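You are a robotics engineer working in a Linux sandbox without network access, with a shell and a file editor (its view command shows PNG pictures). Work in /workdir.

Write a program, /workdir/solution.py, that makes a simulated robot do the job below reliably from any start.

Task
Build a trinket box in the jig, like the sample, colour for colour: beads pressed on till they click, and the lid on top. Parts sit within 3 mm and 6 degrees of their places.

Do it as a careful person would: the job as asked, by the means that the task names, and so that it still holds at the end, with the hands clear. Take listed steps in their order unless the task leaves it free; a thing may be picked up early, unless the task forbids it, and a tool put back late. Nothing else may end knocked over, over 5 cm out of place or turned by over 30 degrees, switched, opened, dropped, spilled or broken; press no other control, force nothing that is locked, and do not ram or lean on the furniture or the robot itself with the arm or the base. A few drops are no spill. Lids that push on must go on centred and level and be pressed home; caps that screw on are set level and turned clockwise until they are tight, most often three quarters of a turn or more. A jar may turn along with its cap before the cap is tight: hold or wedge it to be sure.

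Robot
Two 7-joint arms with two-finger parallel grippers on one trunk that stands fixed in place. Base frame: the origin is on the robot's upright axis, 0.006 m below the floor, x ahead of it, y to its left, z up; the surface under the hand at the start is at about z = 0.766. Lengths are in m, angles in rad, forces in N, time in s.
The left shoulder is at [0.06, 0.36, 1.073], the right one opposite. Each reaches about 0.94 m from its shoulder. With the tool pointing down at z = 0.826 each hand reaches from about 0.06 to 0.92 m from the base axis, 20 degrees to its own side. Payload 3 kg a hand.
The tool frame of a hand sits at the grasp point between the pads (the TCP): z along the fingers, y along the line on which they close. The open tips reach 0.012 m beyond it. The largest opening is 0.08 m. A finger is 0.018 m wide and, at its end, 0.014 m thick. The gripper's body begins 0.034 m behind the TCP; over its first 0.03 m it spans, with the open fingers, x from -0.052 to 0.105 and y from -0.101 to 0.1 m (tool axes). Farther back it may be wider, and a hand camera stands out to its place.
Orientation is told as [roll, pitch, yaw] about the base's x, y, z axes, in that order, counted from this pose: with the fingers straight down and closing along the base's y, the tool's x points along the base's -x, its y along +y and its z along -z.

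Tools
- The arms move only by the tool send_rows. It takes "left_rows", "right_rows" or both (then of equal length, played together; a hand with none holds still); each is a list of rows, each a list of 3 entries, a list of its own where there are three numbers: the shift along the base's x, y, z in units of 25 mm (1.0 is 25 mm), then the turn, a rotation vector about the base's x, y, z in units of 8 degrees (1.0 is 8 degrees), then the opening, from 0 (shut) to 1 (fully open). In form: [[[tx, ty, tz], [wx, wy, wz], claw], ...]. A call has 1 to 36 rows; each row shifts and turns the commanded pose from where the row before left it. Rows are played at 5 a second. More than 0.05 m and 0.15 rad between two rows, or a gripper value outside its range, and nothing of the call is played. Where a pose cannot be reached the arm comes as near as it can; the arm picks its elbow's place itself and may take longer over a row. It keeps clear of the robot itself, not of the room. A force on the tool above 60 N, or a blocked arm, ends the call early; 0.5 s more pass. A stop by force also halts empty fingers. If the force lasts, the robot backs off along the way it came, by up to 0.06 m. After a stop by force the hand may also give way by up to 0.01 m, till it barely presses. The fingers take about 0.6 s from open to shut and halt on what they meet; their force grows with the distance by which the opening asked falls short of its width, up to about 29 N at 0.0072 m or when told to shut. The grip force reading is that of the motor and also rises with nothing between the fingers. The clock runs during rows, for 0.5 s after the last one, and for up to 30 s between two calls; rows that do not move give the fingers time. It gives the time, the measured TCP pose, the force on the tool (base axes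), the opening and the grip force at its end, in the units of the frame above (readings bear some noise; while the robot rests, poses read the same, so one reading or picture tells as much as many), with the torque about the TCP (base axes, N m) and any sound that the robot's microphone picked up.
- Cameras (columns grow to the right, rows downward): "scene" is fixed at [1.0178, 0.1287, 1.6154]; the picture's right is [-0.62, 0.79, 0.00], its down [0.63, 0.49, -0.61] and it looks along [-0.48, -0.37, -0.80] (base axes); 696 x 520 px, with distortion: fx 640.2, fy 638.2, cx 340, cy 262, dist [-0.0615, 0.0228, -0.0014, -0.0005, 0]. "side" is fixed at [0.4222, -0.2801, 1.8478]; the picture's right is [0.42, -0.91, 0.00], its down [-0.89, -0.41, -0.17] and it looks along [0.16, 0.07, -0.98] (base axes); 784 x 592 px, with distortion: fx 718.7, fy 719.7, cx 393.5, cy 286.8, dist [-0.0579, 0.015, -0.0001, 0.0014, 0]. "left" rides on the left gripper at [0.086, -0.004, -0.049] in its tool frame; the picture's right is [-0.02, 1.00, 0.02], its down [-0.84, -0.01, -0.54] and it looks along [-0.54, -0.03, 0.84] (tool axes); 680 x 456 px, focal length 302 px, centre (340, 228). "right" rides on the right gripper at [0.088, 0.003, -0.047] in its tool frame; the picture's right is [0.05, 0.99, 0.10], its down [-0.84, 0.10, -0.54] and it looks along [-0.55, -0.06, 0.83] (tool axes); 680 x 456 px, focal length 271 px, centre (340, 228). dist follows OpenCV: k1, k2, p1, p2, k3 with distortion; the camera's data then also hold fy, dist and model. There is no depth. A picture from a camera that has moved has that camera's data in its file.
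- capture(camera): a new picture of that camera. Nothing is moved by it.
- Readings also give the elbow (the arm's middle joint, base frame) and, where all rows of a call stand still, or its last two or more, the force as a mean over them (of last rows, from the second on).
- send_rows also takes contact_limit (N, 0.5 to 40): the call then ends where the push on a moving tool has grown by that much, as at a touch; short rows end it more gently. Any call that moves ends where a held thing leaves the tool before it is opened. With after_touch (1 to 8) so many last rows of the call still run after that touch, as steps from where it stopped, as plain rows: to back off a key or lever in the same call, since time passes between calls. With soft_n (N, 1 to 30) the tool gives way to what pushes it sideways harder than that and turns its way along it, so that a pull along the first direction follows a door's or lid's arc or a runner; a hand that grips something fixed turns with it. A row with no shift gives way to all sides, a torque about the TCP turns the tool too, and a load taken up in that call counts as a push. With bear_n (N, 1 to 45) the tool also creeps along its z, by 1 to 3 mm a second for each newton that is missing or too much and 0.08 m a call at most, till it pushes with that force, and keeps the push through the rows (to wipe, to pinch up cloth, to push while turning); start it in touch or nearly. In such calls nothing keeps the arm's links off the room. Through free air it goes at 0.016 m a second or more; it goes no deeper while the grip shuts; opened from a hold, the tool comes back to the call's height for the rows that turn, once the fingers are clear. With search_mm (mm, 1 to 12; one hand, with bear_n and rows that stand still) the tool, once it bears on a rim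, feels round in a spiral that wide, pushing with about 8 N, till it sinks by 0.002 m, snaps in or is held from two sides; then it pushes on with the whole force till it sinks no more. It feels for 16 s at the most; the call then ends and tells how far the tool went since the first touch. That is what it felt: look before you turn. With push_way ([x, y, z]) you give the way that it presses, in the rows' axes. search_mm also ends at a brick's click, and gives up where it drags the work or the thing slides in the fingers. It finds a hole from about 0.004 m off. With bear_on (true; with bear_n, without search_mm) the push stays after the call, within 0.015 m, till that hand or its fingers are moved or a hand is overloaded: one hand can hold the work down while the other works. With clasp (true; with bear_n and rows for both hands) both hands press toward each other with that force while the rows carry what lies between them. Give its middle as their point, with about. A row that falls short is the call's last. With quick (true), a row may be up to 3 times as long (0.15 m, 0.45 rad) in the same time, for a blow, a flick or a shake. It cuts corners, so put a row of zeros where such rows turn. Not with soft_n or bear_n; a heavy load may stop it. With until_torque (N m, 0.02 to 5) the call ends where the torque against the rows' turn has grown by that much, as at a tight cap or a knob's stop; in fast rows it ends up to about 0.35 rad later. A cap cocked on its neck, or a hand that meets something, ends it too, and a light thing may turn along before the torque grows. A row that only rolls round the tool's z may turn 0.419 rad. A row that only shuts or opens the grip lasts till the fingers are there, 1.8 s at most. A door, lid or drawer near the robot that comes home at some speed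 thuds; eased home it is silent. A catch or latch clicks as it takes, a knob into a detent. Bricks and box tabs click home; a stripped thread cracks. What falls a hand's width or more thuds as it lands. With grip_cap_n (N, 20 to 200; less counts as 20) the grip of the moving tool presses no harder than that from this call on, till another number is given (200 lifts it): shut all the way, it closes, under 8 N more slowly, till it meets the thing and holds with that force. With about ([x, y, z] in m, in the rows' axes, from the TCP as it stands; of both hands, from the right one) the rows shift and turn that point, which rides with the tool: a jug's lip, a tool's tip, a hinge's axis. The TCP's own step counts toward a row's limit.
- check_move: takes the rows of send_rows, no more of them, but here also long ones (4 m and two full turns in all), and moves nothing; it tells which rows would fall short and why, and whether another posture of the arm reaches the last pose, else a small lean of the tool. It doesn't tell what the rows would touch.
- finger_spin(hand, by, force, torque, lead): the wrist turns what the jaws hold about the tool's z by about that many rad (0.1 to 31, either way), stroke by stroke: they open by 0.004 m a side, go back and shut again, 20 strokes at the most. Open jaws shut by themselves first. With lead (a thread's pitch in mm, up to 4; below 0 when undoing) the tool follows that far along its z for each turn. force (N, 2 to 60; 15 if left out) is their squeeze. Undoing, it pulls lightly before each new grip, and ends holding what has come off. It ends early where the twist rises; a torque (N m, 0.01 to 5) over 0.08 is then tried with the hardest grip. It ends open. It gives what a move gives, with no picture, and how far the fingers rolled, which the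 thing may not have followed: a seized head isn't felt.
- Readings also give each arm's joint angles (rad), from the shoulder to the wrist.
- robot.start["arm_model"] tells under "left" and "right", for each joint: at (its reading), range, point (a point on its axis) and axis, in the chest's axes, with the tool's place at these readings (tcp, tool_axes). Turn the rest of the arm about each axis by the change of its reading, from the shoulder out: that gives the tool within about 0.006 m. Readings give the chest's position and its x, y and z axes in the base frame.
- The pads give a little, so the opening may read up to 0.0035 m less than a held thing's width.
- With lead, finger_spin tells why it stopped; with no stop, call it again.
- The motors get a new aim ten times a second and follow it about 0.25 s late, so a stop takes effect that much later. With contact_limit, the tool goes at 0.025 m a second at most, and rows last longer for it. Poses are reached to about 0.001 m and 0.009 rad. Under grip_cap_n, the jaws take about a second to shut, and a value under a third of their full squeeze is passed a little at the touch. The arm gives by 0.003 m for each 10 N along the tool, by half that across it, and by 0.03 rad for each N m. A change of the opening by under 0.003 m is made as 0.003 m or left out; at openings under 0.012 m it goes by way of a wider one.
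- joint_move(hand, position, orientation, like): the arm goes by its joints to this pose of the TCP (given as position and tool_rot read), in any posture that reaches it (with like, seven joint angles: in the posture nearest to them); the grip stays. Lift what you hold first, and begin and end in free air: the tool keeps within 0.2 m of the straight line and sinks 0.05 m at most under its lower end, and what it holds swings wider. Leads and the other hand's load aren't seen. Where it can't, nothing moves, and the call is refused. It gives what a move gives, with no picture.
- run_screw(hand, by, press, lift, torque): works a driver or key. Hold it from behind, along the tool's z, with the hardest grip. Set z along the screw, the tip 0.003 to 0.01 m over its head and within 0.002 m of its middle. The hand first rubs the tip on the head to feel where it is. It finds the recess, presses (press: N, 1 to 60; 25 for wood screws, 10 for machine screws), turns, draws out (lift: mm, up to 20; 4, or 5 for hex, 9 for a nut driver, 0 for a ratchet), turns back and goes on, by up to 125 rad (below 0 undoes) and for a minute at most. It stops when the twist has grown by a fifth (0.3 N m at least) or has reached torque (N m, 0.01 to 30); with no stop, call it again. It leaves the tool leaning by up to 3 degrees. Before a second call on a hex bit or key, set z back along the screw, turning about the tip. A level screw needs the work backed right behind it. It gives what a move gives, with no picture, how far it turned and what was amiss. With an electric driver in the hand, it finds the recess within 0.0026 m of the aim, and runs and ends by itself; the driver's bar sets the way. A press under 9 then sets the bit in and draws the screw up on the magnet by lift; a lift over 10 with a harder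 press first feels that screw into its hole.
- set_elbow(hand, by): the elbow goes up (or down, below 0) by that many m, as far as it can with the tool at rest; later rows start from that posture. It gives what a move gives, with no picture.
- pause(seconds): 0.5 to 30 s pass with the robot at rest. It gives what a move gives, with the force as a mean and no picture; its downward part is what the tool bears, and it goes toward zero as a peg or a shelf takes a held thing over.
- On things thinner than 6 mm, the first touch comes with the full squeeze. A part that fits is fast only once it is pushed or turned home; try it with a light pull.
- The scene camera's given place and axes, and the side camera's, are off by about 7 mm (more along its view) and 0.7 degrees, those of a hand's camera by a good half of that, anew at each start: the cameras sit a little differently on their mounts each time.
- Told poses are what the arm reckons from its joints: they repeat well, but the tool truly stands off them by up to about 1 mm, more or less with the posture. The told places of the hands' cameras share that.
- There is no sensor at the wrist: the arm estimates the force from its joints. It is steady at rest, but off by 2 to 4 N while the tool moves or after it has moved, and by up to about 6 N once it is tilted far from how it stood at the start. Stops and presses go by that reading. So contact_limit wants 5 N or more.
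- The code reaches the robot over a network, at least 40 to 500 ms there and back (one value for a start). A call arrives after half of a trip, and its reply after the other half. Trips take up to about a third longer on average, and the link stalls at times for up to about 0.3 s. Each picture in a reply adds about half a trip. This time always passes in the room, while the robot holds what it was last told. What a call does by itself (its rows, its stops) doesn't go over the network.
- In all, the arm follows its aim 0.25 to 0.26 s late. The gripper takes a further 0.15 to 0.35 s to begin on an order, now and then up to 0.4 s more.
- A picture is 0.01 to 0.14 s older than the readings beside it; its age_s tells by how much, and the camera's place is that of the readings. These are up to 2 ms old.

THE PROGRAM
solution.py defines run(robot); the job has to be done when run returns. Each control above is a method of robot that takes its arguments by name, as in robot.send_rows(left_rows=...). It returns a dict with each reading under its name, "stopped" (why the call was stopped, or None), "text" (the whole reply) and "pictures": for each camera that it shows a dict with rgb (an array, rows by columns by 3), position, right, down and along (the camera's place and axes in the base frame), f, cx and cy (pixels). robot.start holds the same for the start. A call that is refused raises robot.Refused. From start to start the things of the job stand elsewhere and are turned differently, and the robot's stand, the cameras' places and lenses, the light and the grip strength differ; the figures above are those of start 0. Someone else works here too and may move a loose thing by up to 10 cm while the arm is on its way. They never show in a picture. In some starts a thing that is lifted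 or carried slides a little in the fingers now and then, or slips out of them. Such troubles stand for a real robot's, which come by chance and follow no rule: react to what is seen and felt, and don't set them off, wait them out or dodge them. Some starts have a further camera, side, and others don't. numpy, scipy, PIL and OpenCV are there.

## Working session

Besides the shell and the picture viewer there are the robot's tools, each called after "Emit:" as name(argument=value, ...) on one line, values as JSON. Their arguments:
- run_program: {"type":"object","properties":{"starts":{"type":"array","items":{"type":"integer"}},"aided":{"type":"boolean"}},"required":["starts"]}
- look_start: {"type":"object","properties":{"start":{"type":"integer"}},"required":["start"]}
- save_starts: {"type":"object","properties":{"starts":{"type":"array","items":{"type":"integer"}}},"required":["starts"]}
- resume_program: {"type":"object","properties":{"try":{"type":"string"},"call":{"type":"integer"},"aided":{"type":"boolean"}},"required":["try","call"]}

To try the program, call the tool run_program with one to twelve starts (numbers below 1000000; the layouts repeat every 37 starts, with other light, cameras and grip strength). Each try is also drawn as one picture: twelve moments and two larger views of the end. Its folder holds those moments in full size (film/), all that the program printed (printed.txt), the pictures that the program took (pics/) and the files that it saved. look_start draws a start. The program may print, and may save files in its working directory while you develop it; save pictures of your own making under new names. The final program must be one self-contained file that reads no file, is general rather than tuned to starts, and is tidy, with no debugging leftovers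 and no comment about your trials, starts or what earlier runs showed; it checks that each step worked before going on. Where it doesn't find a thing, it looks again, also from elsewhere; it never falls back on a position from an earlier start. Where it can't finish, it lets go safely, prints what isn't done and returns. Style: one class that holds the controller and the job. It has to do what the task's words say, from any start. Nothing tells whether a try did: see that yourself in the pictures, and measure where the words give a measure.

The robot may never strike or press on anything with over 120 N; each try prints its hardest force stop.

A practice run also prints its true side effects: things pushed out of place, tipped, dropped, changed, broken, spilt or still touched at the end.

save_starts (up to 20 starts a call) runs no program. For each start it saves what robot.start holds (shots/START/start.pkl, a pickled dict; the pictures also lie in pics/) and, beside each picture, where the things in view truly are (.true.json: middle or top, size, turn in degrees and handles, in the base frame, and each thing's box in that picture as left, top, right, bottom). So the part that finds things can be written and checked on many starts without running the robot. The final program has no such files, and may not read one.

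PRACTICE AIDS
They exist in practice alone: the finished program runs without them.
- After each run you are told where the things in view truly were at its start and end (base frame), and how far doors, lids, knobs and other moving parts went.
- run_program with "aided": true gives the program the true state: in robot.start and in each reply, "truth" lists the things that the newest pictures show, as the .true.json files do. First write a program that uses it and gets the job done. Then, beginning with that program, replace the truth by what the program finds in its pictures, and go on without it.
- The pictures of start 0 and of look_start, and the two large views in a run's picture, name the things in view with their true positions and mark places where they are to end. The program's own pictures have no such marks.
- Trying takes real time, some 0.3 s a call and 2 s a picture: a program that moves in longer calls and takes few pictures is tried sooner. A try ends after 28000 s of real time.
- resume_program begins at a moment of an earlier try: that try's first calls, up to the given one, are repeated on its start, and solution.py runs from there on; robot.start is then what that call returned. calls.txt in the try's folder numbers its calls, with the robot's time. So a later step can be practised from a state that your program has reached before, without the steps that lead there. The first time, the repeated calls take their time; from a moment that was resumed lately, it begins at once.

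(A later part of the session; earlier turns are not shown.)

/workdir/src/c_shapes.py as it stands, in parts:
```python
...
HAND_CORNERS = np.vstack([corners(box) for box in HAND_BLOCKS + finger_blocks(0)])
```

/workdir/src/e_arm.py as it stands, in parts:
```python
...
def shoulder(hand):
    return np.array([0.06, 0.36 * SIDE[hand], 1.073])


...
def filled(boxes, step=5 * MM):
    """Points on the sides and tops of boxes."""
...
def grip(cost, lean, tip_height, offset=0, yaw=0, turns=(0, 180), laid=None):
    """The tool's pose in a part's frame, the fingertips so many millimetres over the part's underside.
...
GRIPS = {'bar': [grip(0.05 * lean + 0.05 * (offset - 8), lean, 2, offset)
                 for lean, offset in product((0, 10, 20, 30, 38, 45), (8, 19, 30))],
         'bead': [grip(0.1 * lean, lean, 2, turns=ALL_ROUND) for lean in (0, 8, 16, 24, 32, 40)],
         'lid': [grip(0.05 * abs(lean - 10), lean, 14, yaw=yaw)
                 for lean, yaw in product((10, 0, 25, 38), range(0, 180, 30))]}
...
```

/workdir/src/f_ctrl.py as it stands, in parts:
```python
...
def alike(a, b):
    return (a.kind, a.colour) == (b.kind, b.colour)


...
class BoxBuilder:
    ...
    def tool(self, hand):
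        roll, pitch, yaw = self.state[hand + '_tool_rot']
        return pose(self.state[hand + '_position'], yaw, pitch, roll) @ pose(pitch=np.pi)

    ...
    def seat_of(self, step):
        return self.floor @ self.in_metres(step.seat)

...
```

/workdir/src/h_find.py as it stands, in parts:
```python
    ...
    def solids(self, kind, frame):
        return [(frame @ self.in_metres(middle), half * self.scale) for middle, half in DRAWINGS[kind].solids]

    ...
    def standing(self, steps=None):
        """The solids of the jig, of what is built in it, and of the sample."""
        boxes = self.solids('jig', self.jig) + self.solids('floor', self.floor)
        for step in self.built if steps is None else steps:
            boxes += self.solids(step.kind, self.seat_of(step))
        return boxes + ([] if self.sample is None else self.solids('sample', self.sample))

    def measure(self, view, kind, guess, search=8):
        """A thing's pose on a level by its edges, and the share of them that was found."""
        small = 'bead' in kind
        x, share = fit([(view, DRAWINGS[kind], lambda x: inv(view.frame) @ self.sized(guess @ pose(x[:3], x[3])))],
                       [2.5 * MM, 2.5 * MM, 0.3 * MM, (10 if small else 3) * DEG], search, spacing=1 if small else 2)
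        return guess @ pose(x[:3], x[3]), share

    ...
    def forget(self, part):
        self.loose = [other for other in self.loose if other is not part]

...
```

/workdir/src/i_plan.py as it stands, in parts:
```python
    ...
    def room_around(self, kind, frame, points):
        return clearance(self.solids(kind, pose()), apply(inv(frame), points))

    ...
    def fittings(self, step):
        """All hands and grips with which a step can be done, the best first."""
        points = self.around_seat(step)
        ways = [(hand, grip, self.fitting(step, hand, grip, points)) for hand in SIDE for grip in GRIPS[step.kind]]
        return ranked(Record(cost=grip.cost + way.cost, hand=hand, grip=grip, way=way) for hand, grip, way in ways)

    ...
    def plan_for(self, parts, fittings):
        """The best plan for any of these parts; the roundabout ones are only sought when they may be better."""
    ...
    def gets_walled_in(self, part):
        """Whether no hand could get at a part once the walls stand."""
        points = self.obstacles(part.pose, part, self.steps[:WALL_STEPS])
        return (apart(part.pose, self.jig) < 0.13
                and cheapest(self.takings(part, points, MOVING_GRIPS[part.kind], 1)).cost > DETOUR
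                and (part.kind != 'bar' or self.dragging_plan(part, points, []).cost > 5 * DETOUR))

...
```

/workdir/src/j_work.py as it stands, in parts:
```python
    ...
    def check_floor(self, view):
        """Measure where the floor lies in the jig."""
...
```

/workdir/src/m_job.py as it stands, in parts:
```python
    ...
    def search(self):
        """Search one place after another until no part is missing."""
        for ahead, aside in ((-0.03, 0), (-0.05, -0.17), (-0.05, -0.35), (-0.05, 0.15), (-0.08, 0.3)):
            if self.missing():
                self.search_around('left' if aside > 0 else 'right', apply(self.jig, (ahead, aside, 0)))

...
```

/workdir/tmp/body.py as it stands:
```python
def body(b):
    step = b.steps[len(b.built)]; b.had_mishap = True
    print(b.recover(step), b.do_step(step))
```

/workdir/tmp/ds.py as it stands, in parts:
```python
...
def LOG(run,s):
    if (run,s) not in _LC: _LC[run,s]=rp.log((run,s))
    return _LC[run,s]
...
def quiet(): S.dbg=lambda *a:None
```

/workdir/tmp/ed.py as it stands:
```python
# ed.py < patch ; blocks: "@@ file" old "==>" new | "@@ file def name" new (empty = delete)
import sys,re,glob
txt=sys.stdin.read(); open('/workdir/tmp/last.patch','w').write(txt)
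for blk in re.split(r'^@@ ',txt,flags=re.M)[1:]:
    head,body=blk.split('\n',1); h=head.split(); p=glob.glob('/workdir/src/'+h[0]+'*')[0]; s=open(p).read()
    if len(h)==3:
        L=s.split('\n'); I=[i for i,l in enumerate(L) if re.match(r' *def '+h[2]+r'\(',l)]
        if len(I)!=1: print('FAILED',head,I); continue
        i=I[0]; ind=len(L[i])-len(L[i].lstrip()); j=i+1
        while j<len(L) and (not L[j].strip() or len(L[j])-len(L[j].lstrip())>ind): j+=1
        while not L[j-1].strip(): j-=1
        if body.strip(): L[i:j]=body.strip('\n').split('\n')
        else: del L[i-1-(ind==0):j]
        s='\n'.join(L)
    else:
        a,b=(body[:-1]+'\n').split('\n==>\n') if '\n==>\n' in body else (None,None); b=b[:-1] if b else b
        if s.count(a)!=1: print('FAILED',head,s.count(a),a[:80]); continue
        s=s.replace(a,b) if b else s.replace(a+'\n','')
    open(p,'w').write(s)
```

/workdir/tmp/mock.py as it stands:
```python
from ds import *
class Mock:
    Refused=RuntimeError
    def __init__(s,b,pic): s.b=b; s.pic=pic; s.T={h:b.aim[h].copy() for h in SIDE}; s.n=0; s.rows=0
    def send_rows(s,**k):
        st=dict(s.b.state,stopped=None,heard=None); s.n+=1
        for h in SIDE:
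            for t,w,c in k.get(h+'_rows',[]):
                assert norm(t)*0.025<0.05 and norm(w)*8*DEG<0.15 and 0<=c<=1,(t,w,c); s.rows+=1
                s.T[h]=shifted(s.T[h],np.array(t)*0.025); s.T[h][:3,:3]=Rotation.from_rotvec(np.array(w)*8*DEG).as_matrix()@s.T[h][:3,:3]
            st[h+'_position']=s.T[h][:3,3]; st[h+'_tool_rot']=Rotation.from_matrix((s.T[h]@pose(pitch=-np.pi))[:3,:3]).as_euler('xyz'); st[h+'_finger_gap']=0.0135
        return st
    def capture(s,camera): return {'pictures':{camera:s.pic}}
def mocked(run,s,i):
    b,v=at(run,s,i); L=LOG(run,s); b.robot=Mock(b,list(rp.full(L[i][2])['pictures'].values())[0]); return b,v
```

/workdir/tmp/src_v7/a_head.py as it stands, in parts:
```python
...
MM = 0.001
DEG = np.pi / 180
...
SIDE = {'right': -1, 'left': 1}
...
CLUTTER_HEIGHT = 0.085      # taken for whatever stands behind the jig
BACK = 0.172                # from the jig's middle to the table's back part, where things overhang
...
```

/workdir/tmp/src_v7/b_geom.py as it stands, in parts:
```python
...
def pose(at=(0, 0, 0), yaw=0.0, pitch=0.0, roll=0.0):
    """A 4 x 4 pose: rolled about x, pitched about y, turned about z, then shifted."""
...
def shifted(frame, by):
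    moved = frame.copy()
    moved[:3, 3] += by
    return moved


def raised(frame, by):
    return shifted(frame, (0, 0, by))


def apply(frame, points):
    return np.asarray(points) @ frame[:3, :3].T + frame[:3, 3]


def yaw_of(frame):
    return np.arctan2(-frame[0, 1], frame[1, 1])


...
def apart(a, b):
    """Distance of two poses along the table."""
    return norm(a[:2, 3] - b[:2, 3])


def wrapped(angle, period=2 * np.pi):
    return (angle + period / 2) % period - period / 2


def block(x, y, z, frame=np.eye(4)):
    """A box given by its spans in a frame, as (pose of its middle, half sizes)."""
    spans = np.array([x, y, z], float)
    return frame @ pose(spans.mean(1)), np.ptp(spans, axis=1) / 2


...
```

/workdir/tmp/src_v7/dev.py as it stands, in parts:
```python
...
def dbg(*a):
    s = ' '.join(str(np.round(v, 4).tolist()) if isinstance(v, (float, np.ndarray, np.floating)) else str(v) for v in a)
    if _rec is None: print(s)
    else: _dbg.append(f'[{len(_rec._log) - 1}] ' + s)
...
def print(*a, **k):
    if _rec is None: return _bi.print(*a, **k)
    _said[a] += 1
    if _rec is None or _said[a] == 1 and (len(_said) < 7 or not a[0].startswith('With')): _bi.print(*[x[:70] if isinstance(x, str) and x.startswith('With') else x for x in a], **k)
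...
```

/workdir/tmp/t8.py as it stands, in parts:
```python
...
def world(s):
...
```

```bash
cd /workdir; cat runs/027_start115/dbg.txt | sed -E 's/([0-9]\.[0-9]{3})[0-9]+/\1/g' | cut -c1-150 | tail -7; cd tmp; cat > t55.py <<'E'
# stress: the wanted part is moved by 5..10 cm
from t8 import *
def go(b,st,F,log):
    for k in range(5):
        C=[p for p in b.loose if alike(p,st)]
        N=[o for o in b.loose if not alike(o,st) and any(apart(o.pose,p.pose)<0.08 for p in C)]
        P=b.plan_for([p for p in b.loose if p.astray],[]) or b.plan_for(C,F) or b.plan_for(N,[])
        if not P: return None
        pl=min(P,key=lambda plan: plan.cost + 10 * apart(plan.part.pose, b.seat_of(st)))
        log.append(f'{pl.action}{pl.cost:.0f}')
        if pl.action=='fit': return pl
        pl.part.astray=False
        pl.part.pose=pl.put.part if pl.action=='lay' else shifted(pl.part.pose,pl.shift)
for s in map(int,sys.argv[1:]):
    b=world(s); rng=np.random.default_rng(s); n=0; bad=[]
    for p in b.loose: p.astray=b.gets_walled_in(p)
    for i,st in enumerate(b.steps):
        F=b.fittings(st); pl=go(b,st,F,[]); part=pl.part; keep=[(p,p.pose) for p in b.loose]
        others=np.vstack([filled([x for p in b.loose if p is not part for x in b.solids(p.kind,p.pose)]+b.standing()+[block((0.135,0.2),(-0.07,0.05),(0,0.085),b.jig)])]); others[:,2]=b.table+0.004
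        for t in range(6 if st.kind=='lid' else 2):
            for _ in range(200):
                at=shifted(part.pose,rng.uniform(.05,.1)*pose(yaw=rng.uniform(0,6.28))[:3,0]); q=apply(inv(b.jig),at[:3,3])
                if b.room_around(part.kind,at,others)>0.012 and -0.18<q[0]<0.17: break
            else: continue
            n+=1; part.pose=at; log=[]; all_=b.loose; b.loose=[p for p in b.loose if p is part or not alike(p,st)]
            if not go(b,st,F,log): bad.append(f'{i}:{part.kind} {(q[:2]*1000).round()} {wrapped(yaw_of(inv(b.jig)@at),np.pi)/DEG:.0f} {log}')
            b.loose=all_
            for p,T in keep: p.pose=T
        b.forget(part); b.built.append(st)
    print(s,round(b.jig[0,3],2),n,len(bad),*bad,sep=' | ',flush=True)
E
(timeout 560 python3 t55.py $(seq 0 2 24) > a.txt 2>&1 & timeout 560 python3 t55.py $(seq 1 2 23) > b.txt 2>&1; wait); cat a.txt b.txt | sort -n
```

```text
[10] floor 0.74 [-0.38, -0.23, 0.25] 0.06
[10] seated 0.44 [2.1, 4.1, -0.1] -2.2
[18] stray bar purple 0.936 [0.850, -0.091, 0.798] 94.392 5.113
[22] plan push right 1.677 [0.506, -0.098, 0.386] [1.2, -0.9, 0.2]
[23] pushed [0.206, 0.501, 0.086] [1.6, -3.2, 0.5] None
[26] floor 0.71 [-0.22, 0.21, -0.0] -0.11
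[26] seated 0.93 [0.2, -0.2, 0.0] 0.5
0 | 0.64 | 30 | 0
1 | 0.71 | 30 | 0
2 | 0.77 | 30 | 0
3 | 0.8 | 30 | 0
4 | 0.8 | 30 | 0
5 | 0.68 | 30 | 1 | 2:bar [ 152. -252.] -46 []
6 | 0.78 | 30 | 0
7 | 0.69 | 30 | 0
8 | 0.66 | 30 | 0
9 | 0.78 | 30 | 0
10 | 0.68 | 30 | 0
11 | 0.83 | 30 | 0
12 | 0.74 | 30 | 0
13 | 0.82 | 30 | 2 | 2:bar [ 69. 151.] 89 [] | 2:bar [ 51. 220.] 89 []
14 | 0.78 | 30 | 0
15 | 0.72 | 30 | 0
16 | 0.79 | 30 | 1 | 3:bar [102. 176.] 34 []
17 | 0.83 | 30 | 1 | 0:bar [ 124. -118.] -22 []
18 | 0.66 | 30 | 1 | 12:lid [ 161. -358.] 4 []
19 | 0.79 | 30 | 0
20 | 0.77 | 30 | 0
21 | 0.66 | 30 | 1 | 4:bar [ 168. -286.] -28 []
22 | 0.72 | 30 | 0
23 | 0.71 | 30 | 0
24 | 0.78 | 30 | 0
```

```bash
cd /workdir && python3 tmp/ed.py <<'E'
@@ i_
        near = cKDTree(points[:, :2])
        axis
==>
        near = cKDTree(points[apply(inv(self.jig), points)[:, 0] < BACK, :2])
        axis
@@ e_
                'lid': GRIPS['lid'] + [grip(3, -15, 16, yaw=yaw) for yaw in range(0, 180, 30)]}
==>
                'lid': GRIPS['lid'] + [grip(0.2 * tip, lean, tip, yaw=yaw)
                                       for lean, tip, yaw in product((-15, 5, 25), (16, 21), range(0, 180, 15))]}
E
./build.sh src/dev.py; cd tmp; (timeout 560 python3 t55.py 5 13 18 > a.txt 2>&1 & timeout 560 python3 t55.py 21 16 17 > b.txt 2>&1; wait); cat a.txt b.txt | sort -n; python3 resume.py body.py 26:129:441
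```

```text
5 | 0.68 | 30 | 1 | 2:bar [ 152. -252.] -46 []
13 | 0.82 | 30 | 2 | 2:bar [ 69. 151.] 89 [] | 2:bar [ 51. 220.] 89 []
16 | 0.79 | 30 | 1 | 3:bar [102. 176.] 34 []
17 | 0.83 | 30 | 1 | 0:bar [ 124. -118.] -22 []
18 | 0.66 | 30 | 0
21 | 0.66 | 30 | 1 | 4:bar [ 168. -286.] -28 []
```

Emit:
resume_program(try="026_start129", call=441, aided=true)

```text
start 129: the program ran to its end; ended at 1088 s after 45 calls; force stops 0; side effects: none; picture: runs/028_start129/film.png
truly, at the start (base frame, m): purple drilled bar middle [0.518, -0.246, 0.756], turned 77.0 degrees; purple drilled bar middle [0.655, 0.09, 0.756], turned -179.0 degrees; plain drilled bar middle [0.706, 0.033, 0.756], turned -3.0 degrees; plain drilled bar middle [0.741, -0.227, 0.756], turned 10.0 degrees; green drilled bar middle [0.64, -0.362, 0.756], turned 8.0 degrees; green drilled bar middle [0.541, -0.02, 0.756], turned 172.0 degrees; pink drilled bar middle [0.683, -0.059, 0.756], turned -179.0 degrees; pink drilled bar middle [0.611, -0.459, 0.756], turned -62.0 degrees; knobbed stick lid middle [0.724, -0.51, 0.764], turned 3.0 degrees; corner bead middle [0.597, 0.045, 0.758], turned 34.0 degrees; corner bead middle [0.548, -0.075, 0.758], turned 51.0 degrees; corner bead middle [0.501, -0.09, 0.758], turned -81.0 degrees; corner bead middle [0.491, -0.187, 0.758], turned 75.0 degrees; sample trinket box middle [0.63, 0.192, 0.795], turned -81.0 degrees; dowelled stick floor middle [0.659, -0.15, 0.786], turned -91.0 degrees; wood chip middle [0.856, -0.531, 0.828], turned -116.0 degrees
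truly, at the end (base frame, m): purple drilled bar middle [0.704, -0.149, 0.772], turned 89.0 degrees; purple drilled bar middle [0.615, -0.148, 0.772], turned 89.0 degrees; plain drilled bar middle [0.66, -0.104, 0.783], turned -1.0 degrees; plain drilled bar middle [0.659, -0.193, 0.783], turned -1.0 degrees; green drilled bar middle [0.615, -0.148, 0.794], turned 89.0 degrees; green drilled bar middle [0.704, -0.149, 0.794], turned -91.0 degrees; pink drilled bar middle [0.66, -0.104, 0.806], turned 179.0 degrees; pink drilled bar middle [0.659, -0.193, 0.806], turned -1.0 degrees; knobbed stick lid middle [0.659, -0.148, 0.82], turned 89.0 degrees; corner bead middle [0.704, -0.105, 0.82], turned 31.0 degrees; corner bead middle [0.703, -0.194, 0.82], turned -111.0 degrees; corner bead middle [0.615, -0.104, 0.82], turned -69.0 degrees; corner bead middle [0.614, -0.192, 0.82], turned 67.0 degrees; dowelled stick floor middle [0.659, -0.149, 0.786], turned -91.0 degrees; pen stand with a star middle [0.863, -0.125, 0.791], turned -135.0 degrees; square stick pot middle [0.875, -0.272, 0.773], turned -130.0 degrees
With the lid: the right arm was stopped: stopped in row 7 (right hand)
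False True
real 82 cpu 9
```

```bash
cd /workdir && cat runs/028_start129/dbg.txt | sed -E 's/([0-9]\.[0-9]{3})[0-9]+/\1/g' | cut -c1-130 | head -12; cd tmp; cat > t56.py <<'E'
from ds import *
for run,r in ((28,range(14,32)),(26,range(457,461))):
  L=LOG(run,129)
  for i in r:
    n,kw,o=L[i]
    if 'right_position' in o: print(run,i,len(kw.get('right_rows',[])),o['right_position'],np.degrees(o['right_tool_rot']).round(),o['right_ft_force'],o['right_finger_gap'],str(o['stopped'])[:50],o.get('heard'))
    else: print(run,i,[(t['centre'],t['yaw']) for t in o.get('truth',[]) if 'lid' in t['name']])
E
python3 t56.py
```

```text
[9] aim off [1.9, 0.2, -1.4] [-0.0, 0.0, 0.0]
[10] plan 12 lid fit right (0, 14, 0, 0) 4.2 [0.798, -0.561] True False False
[15] gap 0.015 tool err [0.208, 0.085, 2.401]
[19] in hand 0.67 [0.58, 0.35, -0.67] [0.68, -0.09, 0.25]
[19] refit 0.0 0.0
[20] MISHAP the right arm was stopped: stopped in row 7 (right hand): the held thing left the tool; the commanded pose is now the 
[25] aim off [1.2, 0.4, -0.9] [-0.0, -0.0, -0.0]
[26] plan 12 lid fit right (10, 14, 0, 0) 0.0 [0.747, -0.506] True False False
[31] gap 0.015 tool err [-0.302, 0.292, 0.733]
[33] in hand 0.85 [0.3, 0.6, -0.25] [-0.16, -0.36, -0.13]
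[35] in hand 0.75 [-0.05, -0.02, 0.01] [0.13, -0.07, 0.09]
[35] floor 0.66 [0.35, -0.11, 0.19] 0.18
28 14 9 [0.7984, -0.5612, 0.7769] [   0.    1. -175.] [-2.8, 0.8, 2.6] 0.0301 None None
28 15 3 [0.7983, -0.5612, 0.7772] [   0.    1. -175.] [-3.9, 0.8, 3.4] 0.0155 None None
28 16 4 [0.7982, -0.5612, 0.7971] [   0.   -0. -175.] [-0.9, -0.2, 0.3] 0.0155 None None
28 17 7 [0.763, -0.5608, 0.7968] [   0.   -0. -175.] [0.0, 0.5, -1.1] 0.0155 None None
28 18 5 [0.7629, -0.5609, 0.8116] [   0.   -0. -175.] [0.2, 1.2, -0.4] 0.0155 None None
28 19 [([0.762, -0.561, 0.799], 4.0)]
28 20 29 [0.7402, -0.4729, 0.8127] [  0.   0. 164.] [-0.9, -0.2, 0.5] 0.0 stopped in row 7 (right hand): the held thing left None
28 21 2 [0.7403, -0.473, 0.8126] [  0.   0. 164.] [-0.9, -0.4, 0.6] 0.0 None None
28 22 9 [0.7402, -0.4728, 0.8835] [  0.   0. 164.] [-0.4, 1.0, 0.7] 0.0 None None
28 23 6 [0.7533, -0.469, 0.9489] [  0.   0. 170.] [-0.3, -0.4, -1.2] 0.0797 None None
28 24 [([0.748, -0.506, 0.764], -8.0)]
28 25 29 [0.7788, -0.5119, 0.8831] [ 0. 18. -7.] [0.3, 1.2, -0.9] 0.0797 None None
28 26 [([0.748, -0.506, 0.764], -8.0)]
28 27 8 [0.7472, -0.5061, 0.8665] [ 0. 10. -7.] [-0.3, -0.3, -0.8] 0.0298 None None
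28 28 15 [0.7473, -0.5057, 0.8066] [-0. 10. -7.] [0.0, 0.3, -0.8] 0.0298 None None
28 29 [([0.748, -0.506, 0.764], -8.0)]
28 30 9 [0.7471, -0.5062, 0.7769] [-0. 10. -7.] [-1.3, -0.2, 0.6] 0.0298 None None
28 31 3 [0.7472, -0.5062, 0.777] [-0. 10. -7.] [-0.9, -0.5, 0.8] 0.0155 None None
26 457 9 [0.7992, -0.5613, 0.7776] [   0.    1. -175.] [-1.2, 0.6, 4.2] 0.0301 None None
26 458 3 [0.7994, -0.5613, 0.7772] [   0.    1. -175.] [0.7, -0.3, 4.2] 0.0155 None None
26 459 11 [0.7972, -0.5615, 0.8707] [   0.    0. -175.] [0.7, -1.5, 0.1] 0.0 stopped in row 8 (right hand): the held thing left None
26 460 2 [0.7974, -0.5616, 0.8708] [   0.    0. -175.] [0.6, 0.1, 0.3] 0.0 None None
```

```bash
cd /workdir && python3 tmp/ed.py <<'E'
@@ i_
        if cost == np.inf or apply(tool, HAND_CORNERS)[:, 2].min() - abs(tool[2, 1]) * gap / 2 < self.table:
            return np.inf
==>
        ahead, _, up = apply(inv(self.jig) @ tool, HAND_CORNERS).T
        if cost == np.inf or up.min() < abs(tool[2, 1]) * gap / 2 or any((ahead > BACK) & (up < CLUTTER_HEIGHT)):
            return np.inf
E
sed -i 's/or any((ahead > BACK) & (up < CLUTTER_HEIGHT)):/or (up[ahead > BACK] < CLUTTER_HEIGHT).any():/' src/i_plan.py
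./build.sh src/dev.py; cd tmp; timeout 550 sh allplan.sh
```

```text
0 | 9s | 1s | 3:drag c11 l[-114, 12]
3 | 4s | 0s | 1:lay r30 c14
4 | 5s | 1s | 1:lay r38 c11 | 2:lay l0 c8 | 3:lay l20 c10
5 | 9s | 3s | 1:drag c15 l[-47, 18]
6 | 6s | 2s | 5:drag c11 l[8, 24]
8 | 6s | 0s | 7:lay r38 c11
9 | 12s | 3s | 0:lay l0 c9 | 1:lay r45 c12 | 5:drag c10 l[-15, -20]
10 | 8s | 4s | 3:drag c10 l[-11, 22]
11 | 6s | 1s | early lay | 0:drag c27 r[-3, 25] | 1:lay l30 c14 | 5:lay r-15 c8 | 7:drag c10 r[-15, -20]
12 | 6s | 0s | 3:drag c15 l[-78, 17]
13 | 5s | 1s | 1:lay r0 c8 | 3:lay r20 c12 | 7:drag c11 r[-41, -29]
15 | 8s | 3s | 3:lay r-15 c10
16 | 8s | 4s | 7:drag c11 l[-67, -44]
17 | 10s | 1s | 2:lay r-15 c9 | 3:drag c13 l[-114, -12] | 5:lay l0 c7 | 7:drag c10 r[-22, -12]
18 | 14s | 5s | 1:drag c11 l[-80, -1] | 3:lay r0 c13
19 | 11s | 1s | 5:lay r20 c14 | 7:lay l38 c13
20 | 8s | 1s | 5:lay l0 c8 | 6:lay r0 c11 | 7:lay r20 c12
21 | 4s | 2s | 1:lay r-15 c10
23 | 7s | 0s | 5:drag c10 l[-19, -17]
24 | 5s | 1s | 7:lay l38 c11
```

```bash
cd /workdir/tmp; (timeout 570 python3 t55.py $(seq 0 2 24) > a.txt 2>&1 & timeout 570 python3 t55.py $(seq 1 2 23) > b.txt 2>&1; wait); cat a.txt b.txt | sort -n | grep -v "| 0$"; cat a.txt b.txt | wc -l
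```

```text
5 | 0.68 | 30 | 1 | 2:bar [ 152. -252.] -46 []
13 | 0.82 | 30 | 2 | 2:bar [ 69. 151.] 89 [] | 2:bar [ 51. 220.] 89 []
16 | 0.79 | 30 | 1 | 3:bar [102. 176.] 34 []
17 | 0.83 | 30 | 1 | 0:bar [ 124. -118.] -22 []
18 | 0.66 | 30 | 1 | 12:lid [ 161. -358.] 4 []
21 | 0.66 | 30 | 2 | 4:bar [ 168. -286.] -28 [] | 4:bar [ 159. -233.] -28 []
25
```

```bash
cd /workdir/tmp; cat > t57.py <<'E'
# parts of one layout at the stand of another
from t8 import *
def go(b,st,F,log):
    for k in range(7):
        C=[p for p in b.loose if alike(p,st)]
        N=[o for o in b.loose if not alike(o,st) and any(apart(o.pose,p.pose)<0.08 for p in C)]
        P=b.plan_for([p for p in b.loose if p.astray],[]) or b.plan_for(C,F) or b.plan_for(N,[])
        if not P: return None
        pl=min(P,key=lambda plan: plan.cost + 10 * apart(plan.part.pose, b.seat_of(st)))
        log.append(f'{pl.action}{pl.cost:.0f}')
        if pl.action=='fit': return pl
        pl.part.astray=False
        pl.part.pose=pl.put.part if pl.action=='lay' else shifted(pl.part.pose,pl.shift)
def mixed(stand,s):
    b=world(s); a=world(stand); T=a.jig@inv(b.jig)
    b.jig=b.floor=a.jig; b.table=a.table; b.sample=T@b.sample; b.clutter=a.clutter
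    for p in b.loose: p.pose=T@p.pose
    return b
if __name__=='__main__':
  for stand in map(int,sys.argv[1:]):
   for s in range(25):
    b=mixed(stand,s); bad=[]
    for p in b.loose: p.astray=b.gets_walled_in(p)
    for i,st in enumerate(b.steps):
        F=b.fittings(st); log=[]; pl=go(b,st,F,log)
        if pl: part=pl.part
        else:
            part=[p for p in b.loose if alike(p,st)][0]; bad.append(f'{i}:{part.kind} {(apply(inv(b.jig),part.pose[:3,3])[:2]*1000).round()} {wrapped(yaw_of(inv(b.jig)@part.pose),np.pi)/DEG:.0f} {log} {len(F)} d{min(norm(part.pose[:2,3]-shoulder(h)[:2]) for h in SIDE):.3f}')
        b.forget(part); b.built.append(st)
    print(stand,s,len(bad),*bad,sep=' | ',flush=True)
E
(nohup python3 t57.py 11 17 3 > c.txt 2>&1 & nohup python3 t57.py 13 4 19 > d.txt 2>&1 &) ; sleep 560; cat c.txt d.txt | grep -v "| 0$"; cat c.txt d.txt | wc -l; python3 -c "
from t8 import *
print([round(max(min(norm(p.pose[:2,3]-shoulder(h)[:2]) for h in SIDE) for p in world(s).loose),3).item() for s in range(25)])"
```

```text
11 | 8 | 1 | 11:bead [ 40. 109.] -64 [] 7 d0.882
17 | 9 | 1 | 1:bar [  83. -281.] -90 ['drag23', 'drag24', 'drag23', 'drag24', 'drag23', 'drag24', 'drag23'] 36 d0.880
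150
[0.704, 0.761, 0.788, 0.858, 0.828, 0.717, 0.777, 0.734, 0.713, 0.802, 0.714, 0.875, 0.751, 0.828, 0.829, 0.745, 0.833, 0.85, 0.724, 0.842, 0.791, 0.71, 0.732, 0.768, 0.794]
```

```bash
cd /workdir/tmp; cat > t58.py <<'E'
from ds import *
import glob,re
quiet()
R={}; cases=[]
for d in sorted(glob.glob('../runs/02[01456]_*')):
    run,s=int(d.split('/')[-1][:3]),int(d.split('start')[1]); k=None; prev=''
    for l in open(d+'/dbg.txt'):
        m=re.search(r'plan (\d+) ',l)
        if m: k=int(m[1]); rolled=l.strip().endswith('True'); first=True
        if 'MISHAP' in l: first=False
        m=re.search(r'\[(\d+)\] seated (\S+) \[(\S+), (\S+),',l)
        if m and first and k<8:
            first=False; R.setdefault((k,rolled),[]).append((float(m[2]),np.hypot(float(m[3]),float(m[4]))))
            if rolled: cases.append((run,s,int(m[1]),k))
for k in sorted(R): a=np.array(R[k]); print(k,len(a),np.sort(a[:,0])[:3],np.median(a[:,0]),np.sort(a[:,1])[-3:])
for run,s,i,k in cases[::2]+[(26,115,73,0),(26,115,75,0)]:
    b,v=at(run,s,i); b.check_floor(v); v.in_front+=[(inv(v.frame)@f,h) for f,h in b.standing()]; seat=b.seat_of(b.steps[k]); o=[]
    for dz in (0,-4,-8):
        a,sh=b.measure(v,'bar',raised(seat,dz*MM),search=6); o+=[sh,apart(a,seat)*1000]
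    print(run,s,k,np.array(o))
E
python3 t58.py
```

```text
(0, False) 49 [0.72 0.74 0.75] 0.9 [1.17 1.39 1.8 ]
(0, True) 8 [0.62 0.81 0.83] 0.895 [0.51 1.3  3.66]
(1, False) 56 [0.76 0.77 0.77] 0.905 [0.58 0.81 0.82]
(2, False) 56 [0.7  0.7  0.72] 0.835 [0.63 0.64 0.71]
(3, False) 57 [0.67 0.73 0.73] 0.83 [0.58 0.67 0.71]
(4, False) 51 [0.73 0.76 0.77] 0.86 [0.71 0.72 0.72]
(4, True) 6 [0.79 0.83 0.84] 0.865 [0.36 0.45 0.58]
(5, False) 57 [0.71 0.71 0.75] 0.87 [0.6  0.6  0.71]
(6, False) 56 [0.76 0.77 0.77] 0.84 [0.58 0.61 0.71]
(7, False) 59 [0.66 0.68 0.7 ] 0.85 [0.67 0.73 0.82]
20 48 0 [0.83 0.18 0.72 0.73 0.65 1.45]
20 54 0 [0.93 0.32 0.81 1.94 0.79 3.79]
21 78 0 [0.81 1.34 0.7  2.46 0.62 3.6 ]
24 85 4 [0.84 0.44 0.74 0.31 0.75 1.14]
25 91 4 [0.89 0.16 0.81 1.62 0.81 3.29]
26 122 0 [0.88 0.39 0.77 0.93 0.75 1.66]
26 128 0 [0.93 0.31 0.85 1.37 0.81 2.88]
26 115 0 [0.62 3.65 0.43 3.95 0.39 3.36]
26 115 0 [0.36 1.8  0.37 3.42 0.47 3.07]
```

```bash
cd /workdir && ls && cat build.sh final.sh && wc -l src/*.py
```

```text
build.sh
final.sh
pics
runs
shots
solution.py
src
start0
tmp
#!/bin/bash
cd /workdir; cat src/[a-z]_*.py > solution.py; for f in "$@"; do cat $f >> solution.py; done; python3 -c "import solution"
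#!/bin/bash
cd /workdir; cat src/[a-z]_*.py | grep -vE '^\s*(if share == 1: )?dbg\(|^\s*change = inv\(held.pose\) @ at$' | sed 's/, name=(lean, tip_height, offset, yaw))/)/' > solution.py
python3 -c "import solution"; grep -n "dbg" solution.py; wc -l solution.py
    63 src/a_head.py
    61 src/b_geom.py
   115 src/c_shapes.py
   290 src/d_vision.py
    50 src/dev.py
   156 src/e_arm.py
   236 src/f_ctrl.py
    51 src/g_calib.py
   220 src/h_find.py
   210 src/i_plan.py
   312 src/j_work.py
   197 src/m_job.py
  1961 total
```

```bash
cd /workdir && ./build.sh src/dev.py && grep -c "_SEED" solution.py; tail -55 solution.py
```

```text
0
                print(f'Not done: the {hand} hand is not clear, as {mishap}.')


def run(robot):
    BoxBuilder(robot).build()


import pickle as _pickle, time as _time
class _Recorder:
    def __init__(s, robot):
        s._r = robot; s.start = robot.start; s.Refused = robot.Refused; s._log = [('start', {}, s._slim(robot.start))]
    def _slim(s, o):
        o = dict(o); o['pictures'] = {c: {k: v for k, v in p.items() if k != 'rgb'} for c, p in o.get('pictures', {}).items()}; return o
    def __getattr__(s, name):
        def call(**kw):
            o = getattr(s._r, name)(**kw); s._log.append((name, kw, s._slim(o))); return o
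        return call
_plain_run = run
def run(robot):
    global _rec
    _rec = _Recorder(robot); t = _time.time(); c = _time.process_time()
    _sys.monitoring.use_tool_id(1, 'cov'); _sys.monitoring.register_callback(1, _sys.monitoring.events.LINE, _on_line); _sys.monitoring.set_events(1, _sys.monitoring.events.LINE)
    try: _plain_run(_rec)
    finally:
        _sys.monitoring.set_events(1, 0)
        _pickle.dump(_rec._log, open('log.pkl', 'wb')); open('dbg.txt', 'w').write('\n'.join(_dbg) + '\n'); open('cover.txt', 'w').write('\n'.join(_cover)); print('real', round(_time.time() - t), 'cpu', round(_time.process_time() - c))
_dbg = []; _rec = None
def dbg(*a):
    s = ' '.join(str(np.round(v, 4).tolist()) if isinstance(v, (float, np.ndarray, np.floating)) else str(v) for v in a)
    if _rec is None: print(s)
    else: _dbg.append(f'[{len(_rec._log) - 1}] ' + s)
import copy as _copy
_plain_look = BoxBuilder.look
def _snap(b):
    d = {k: v for k, v in vars(b).items() if k in ('mount', 'scale', 'table', 'jig', 'floor', 'sample', 'held', 'built', 'steps', 'jig_for', 'claw', 'aim', 'working')}
    d = _copy.deepcopy(d); d['loose'] = [dict(vars(p)) for p in b.loose]; d['clutter'] = b.clutter
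    d['state'] = {k: v for k, v in b.state.items() if k != 'pictures'}
    return d
def _look(b, camera):
    v = _plain_look(b, camera)
    if _rec is not None: _rec._log[-1][2]['snap'] = _snap(b)
    elif hasattr(b.robot, 'L') and isinstance(b.robot.L, list): b.robot.L[b.robot.i][2]['snap'] = _snap(b)
    return v
BoxBuilder.look = _look
import builtins as _bi
_said = Counter()
def print(*a, **k):
    if _rec is None: return _bi.print(*a, **k)
    _said[a] += 1
    if _rec is None or _said[a] == 1 and (len(_said) < 7 or not a[0].startswith('With')): _bi.print(*[x[:70] if isinstance(x, str) and x.startswith('With') else x for x in a], **k)
import sys as _sys, linecache as _lc
_cover = set()
def _on_line(code, n):
    if code.co_filename.endswith('solution.py'): _cover.add(code.co_qualname.split('.<')[0].split('.')[-1] + ':' + _lc.getline(code.co_filename, n).strip())
    return _sys.monitoring.DISABLE
```

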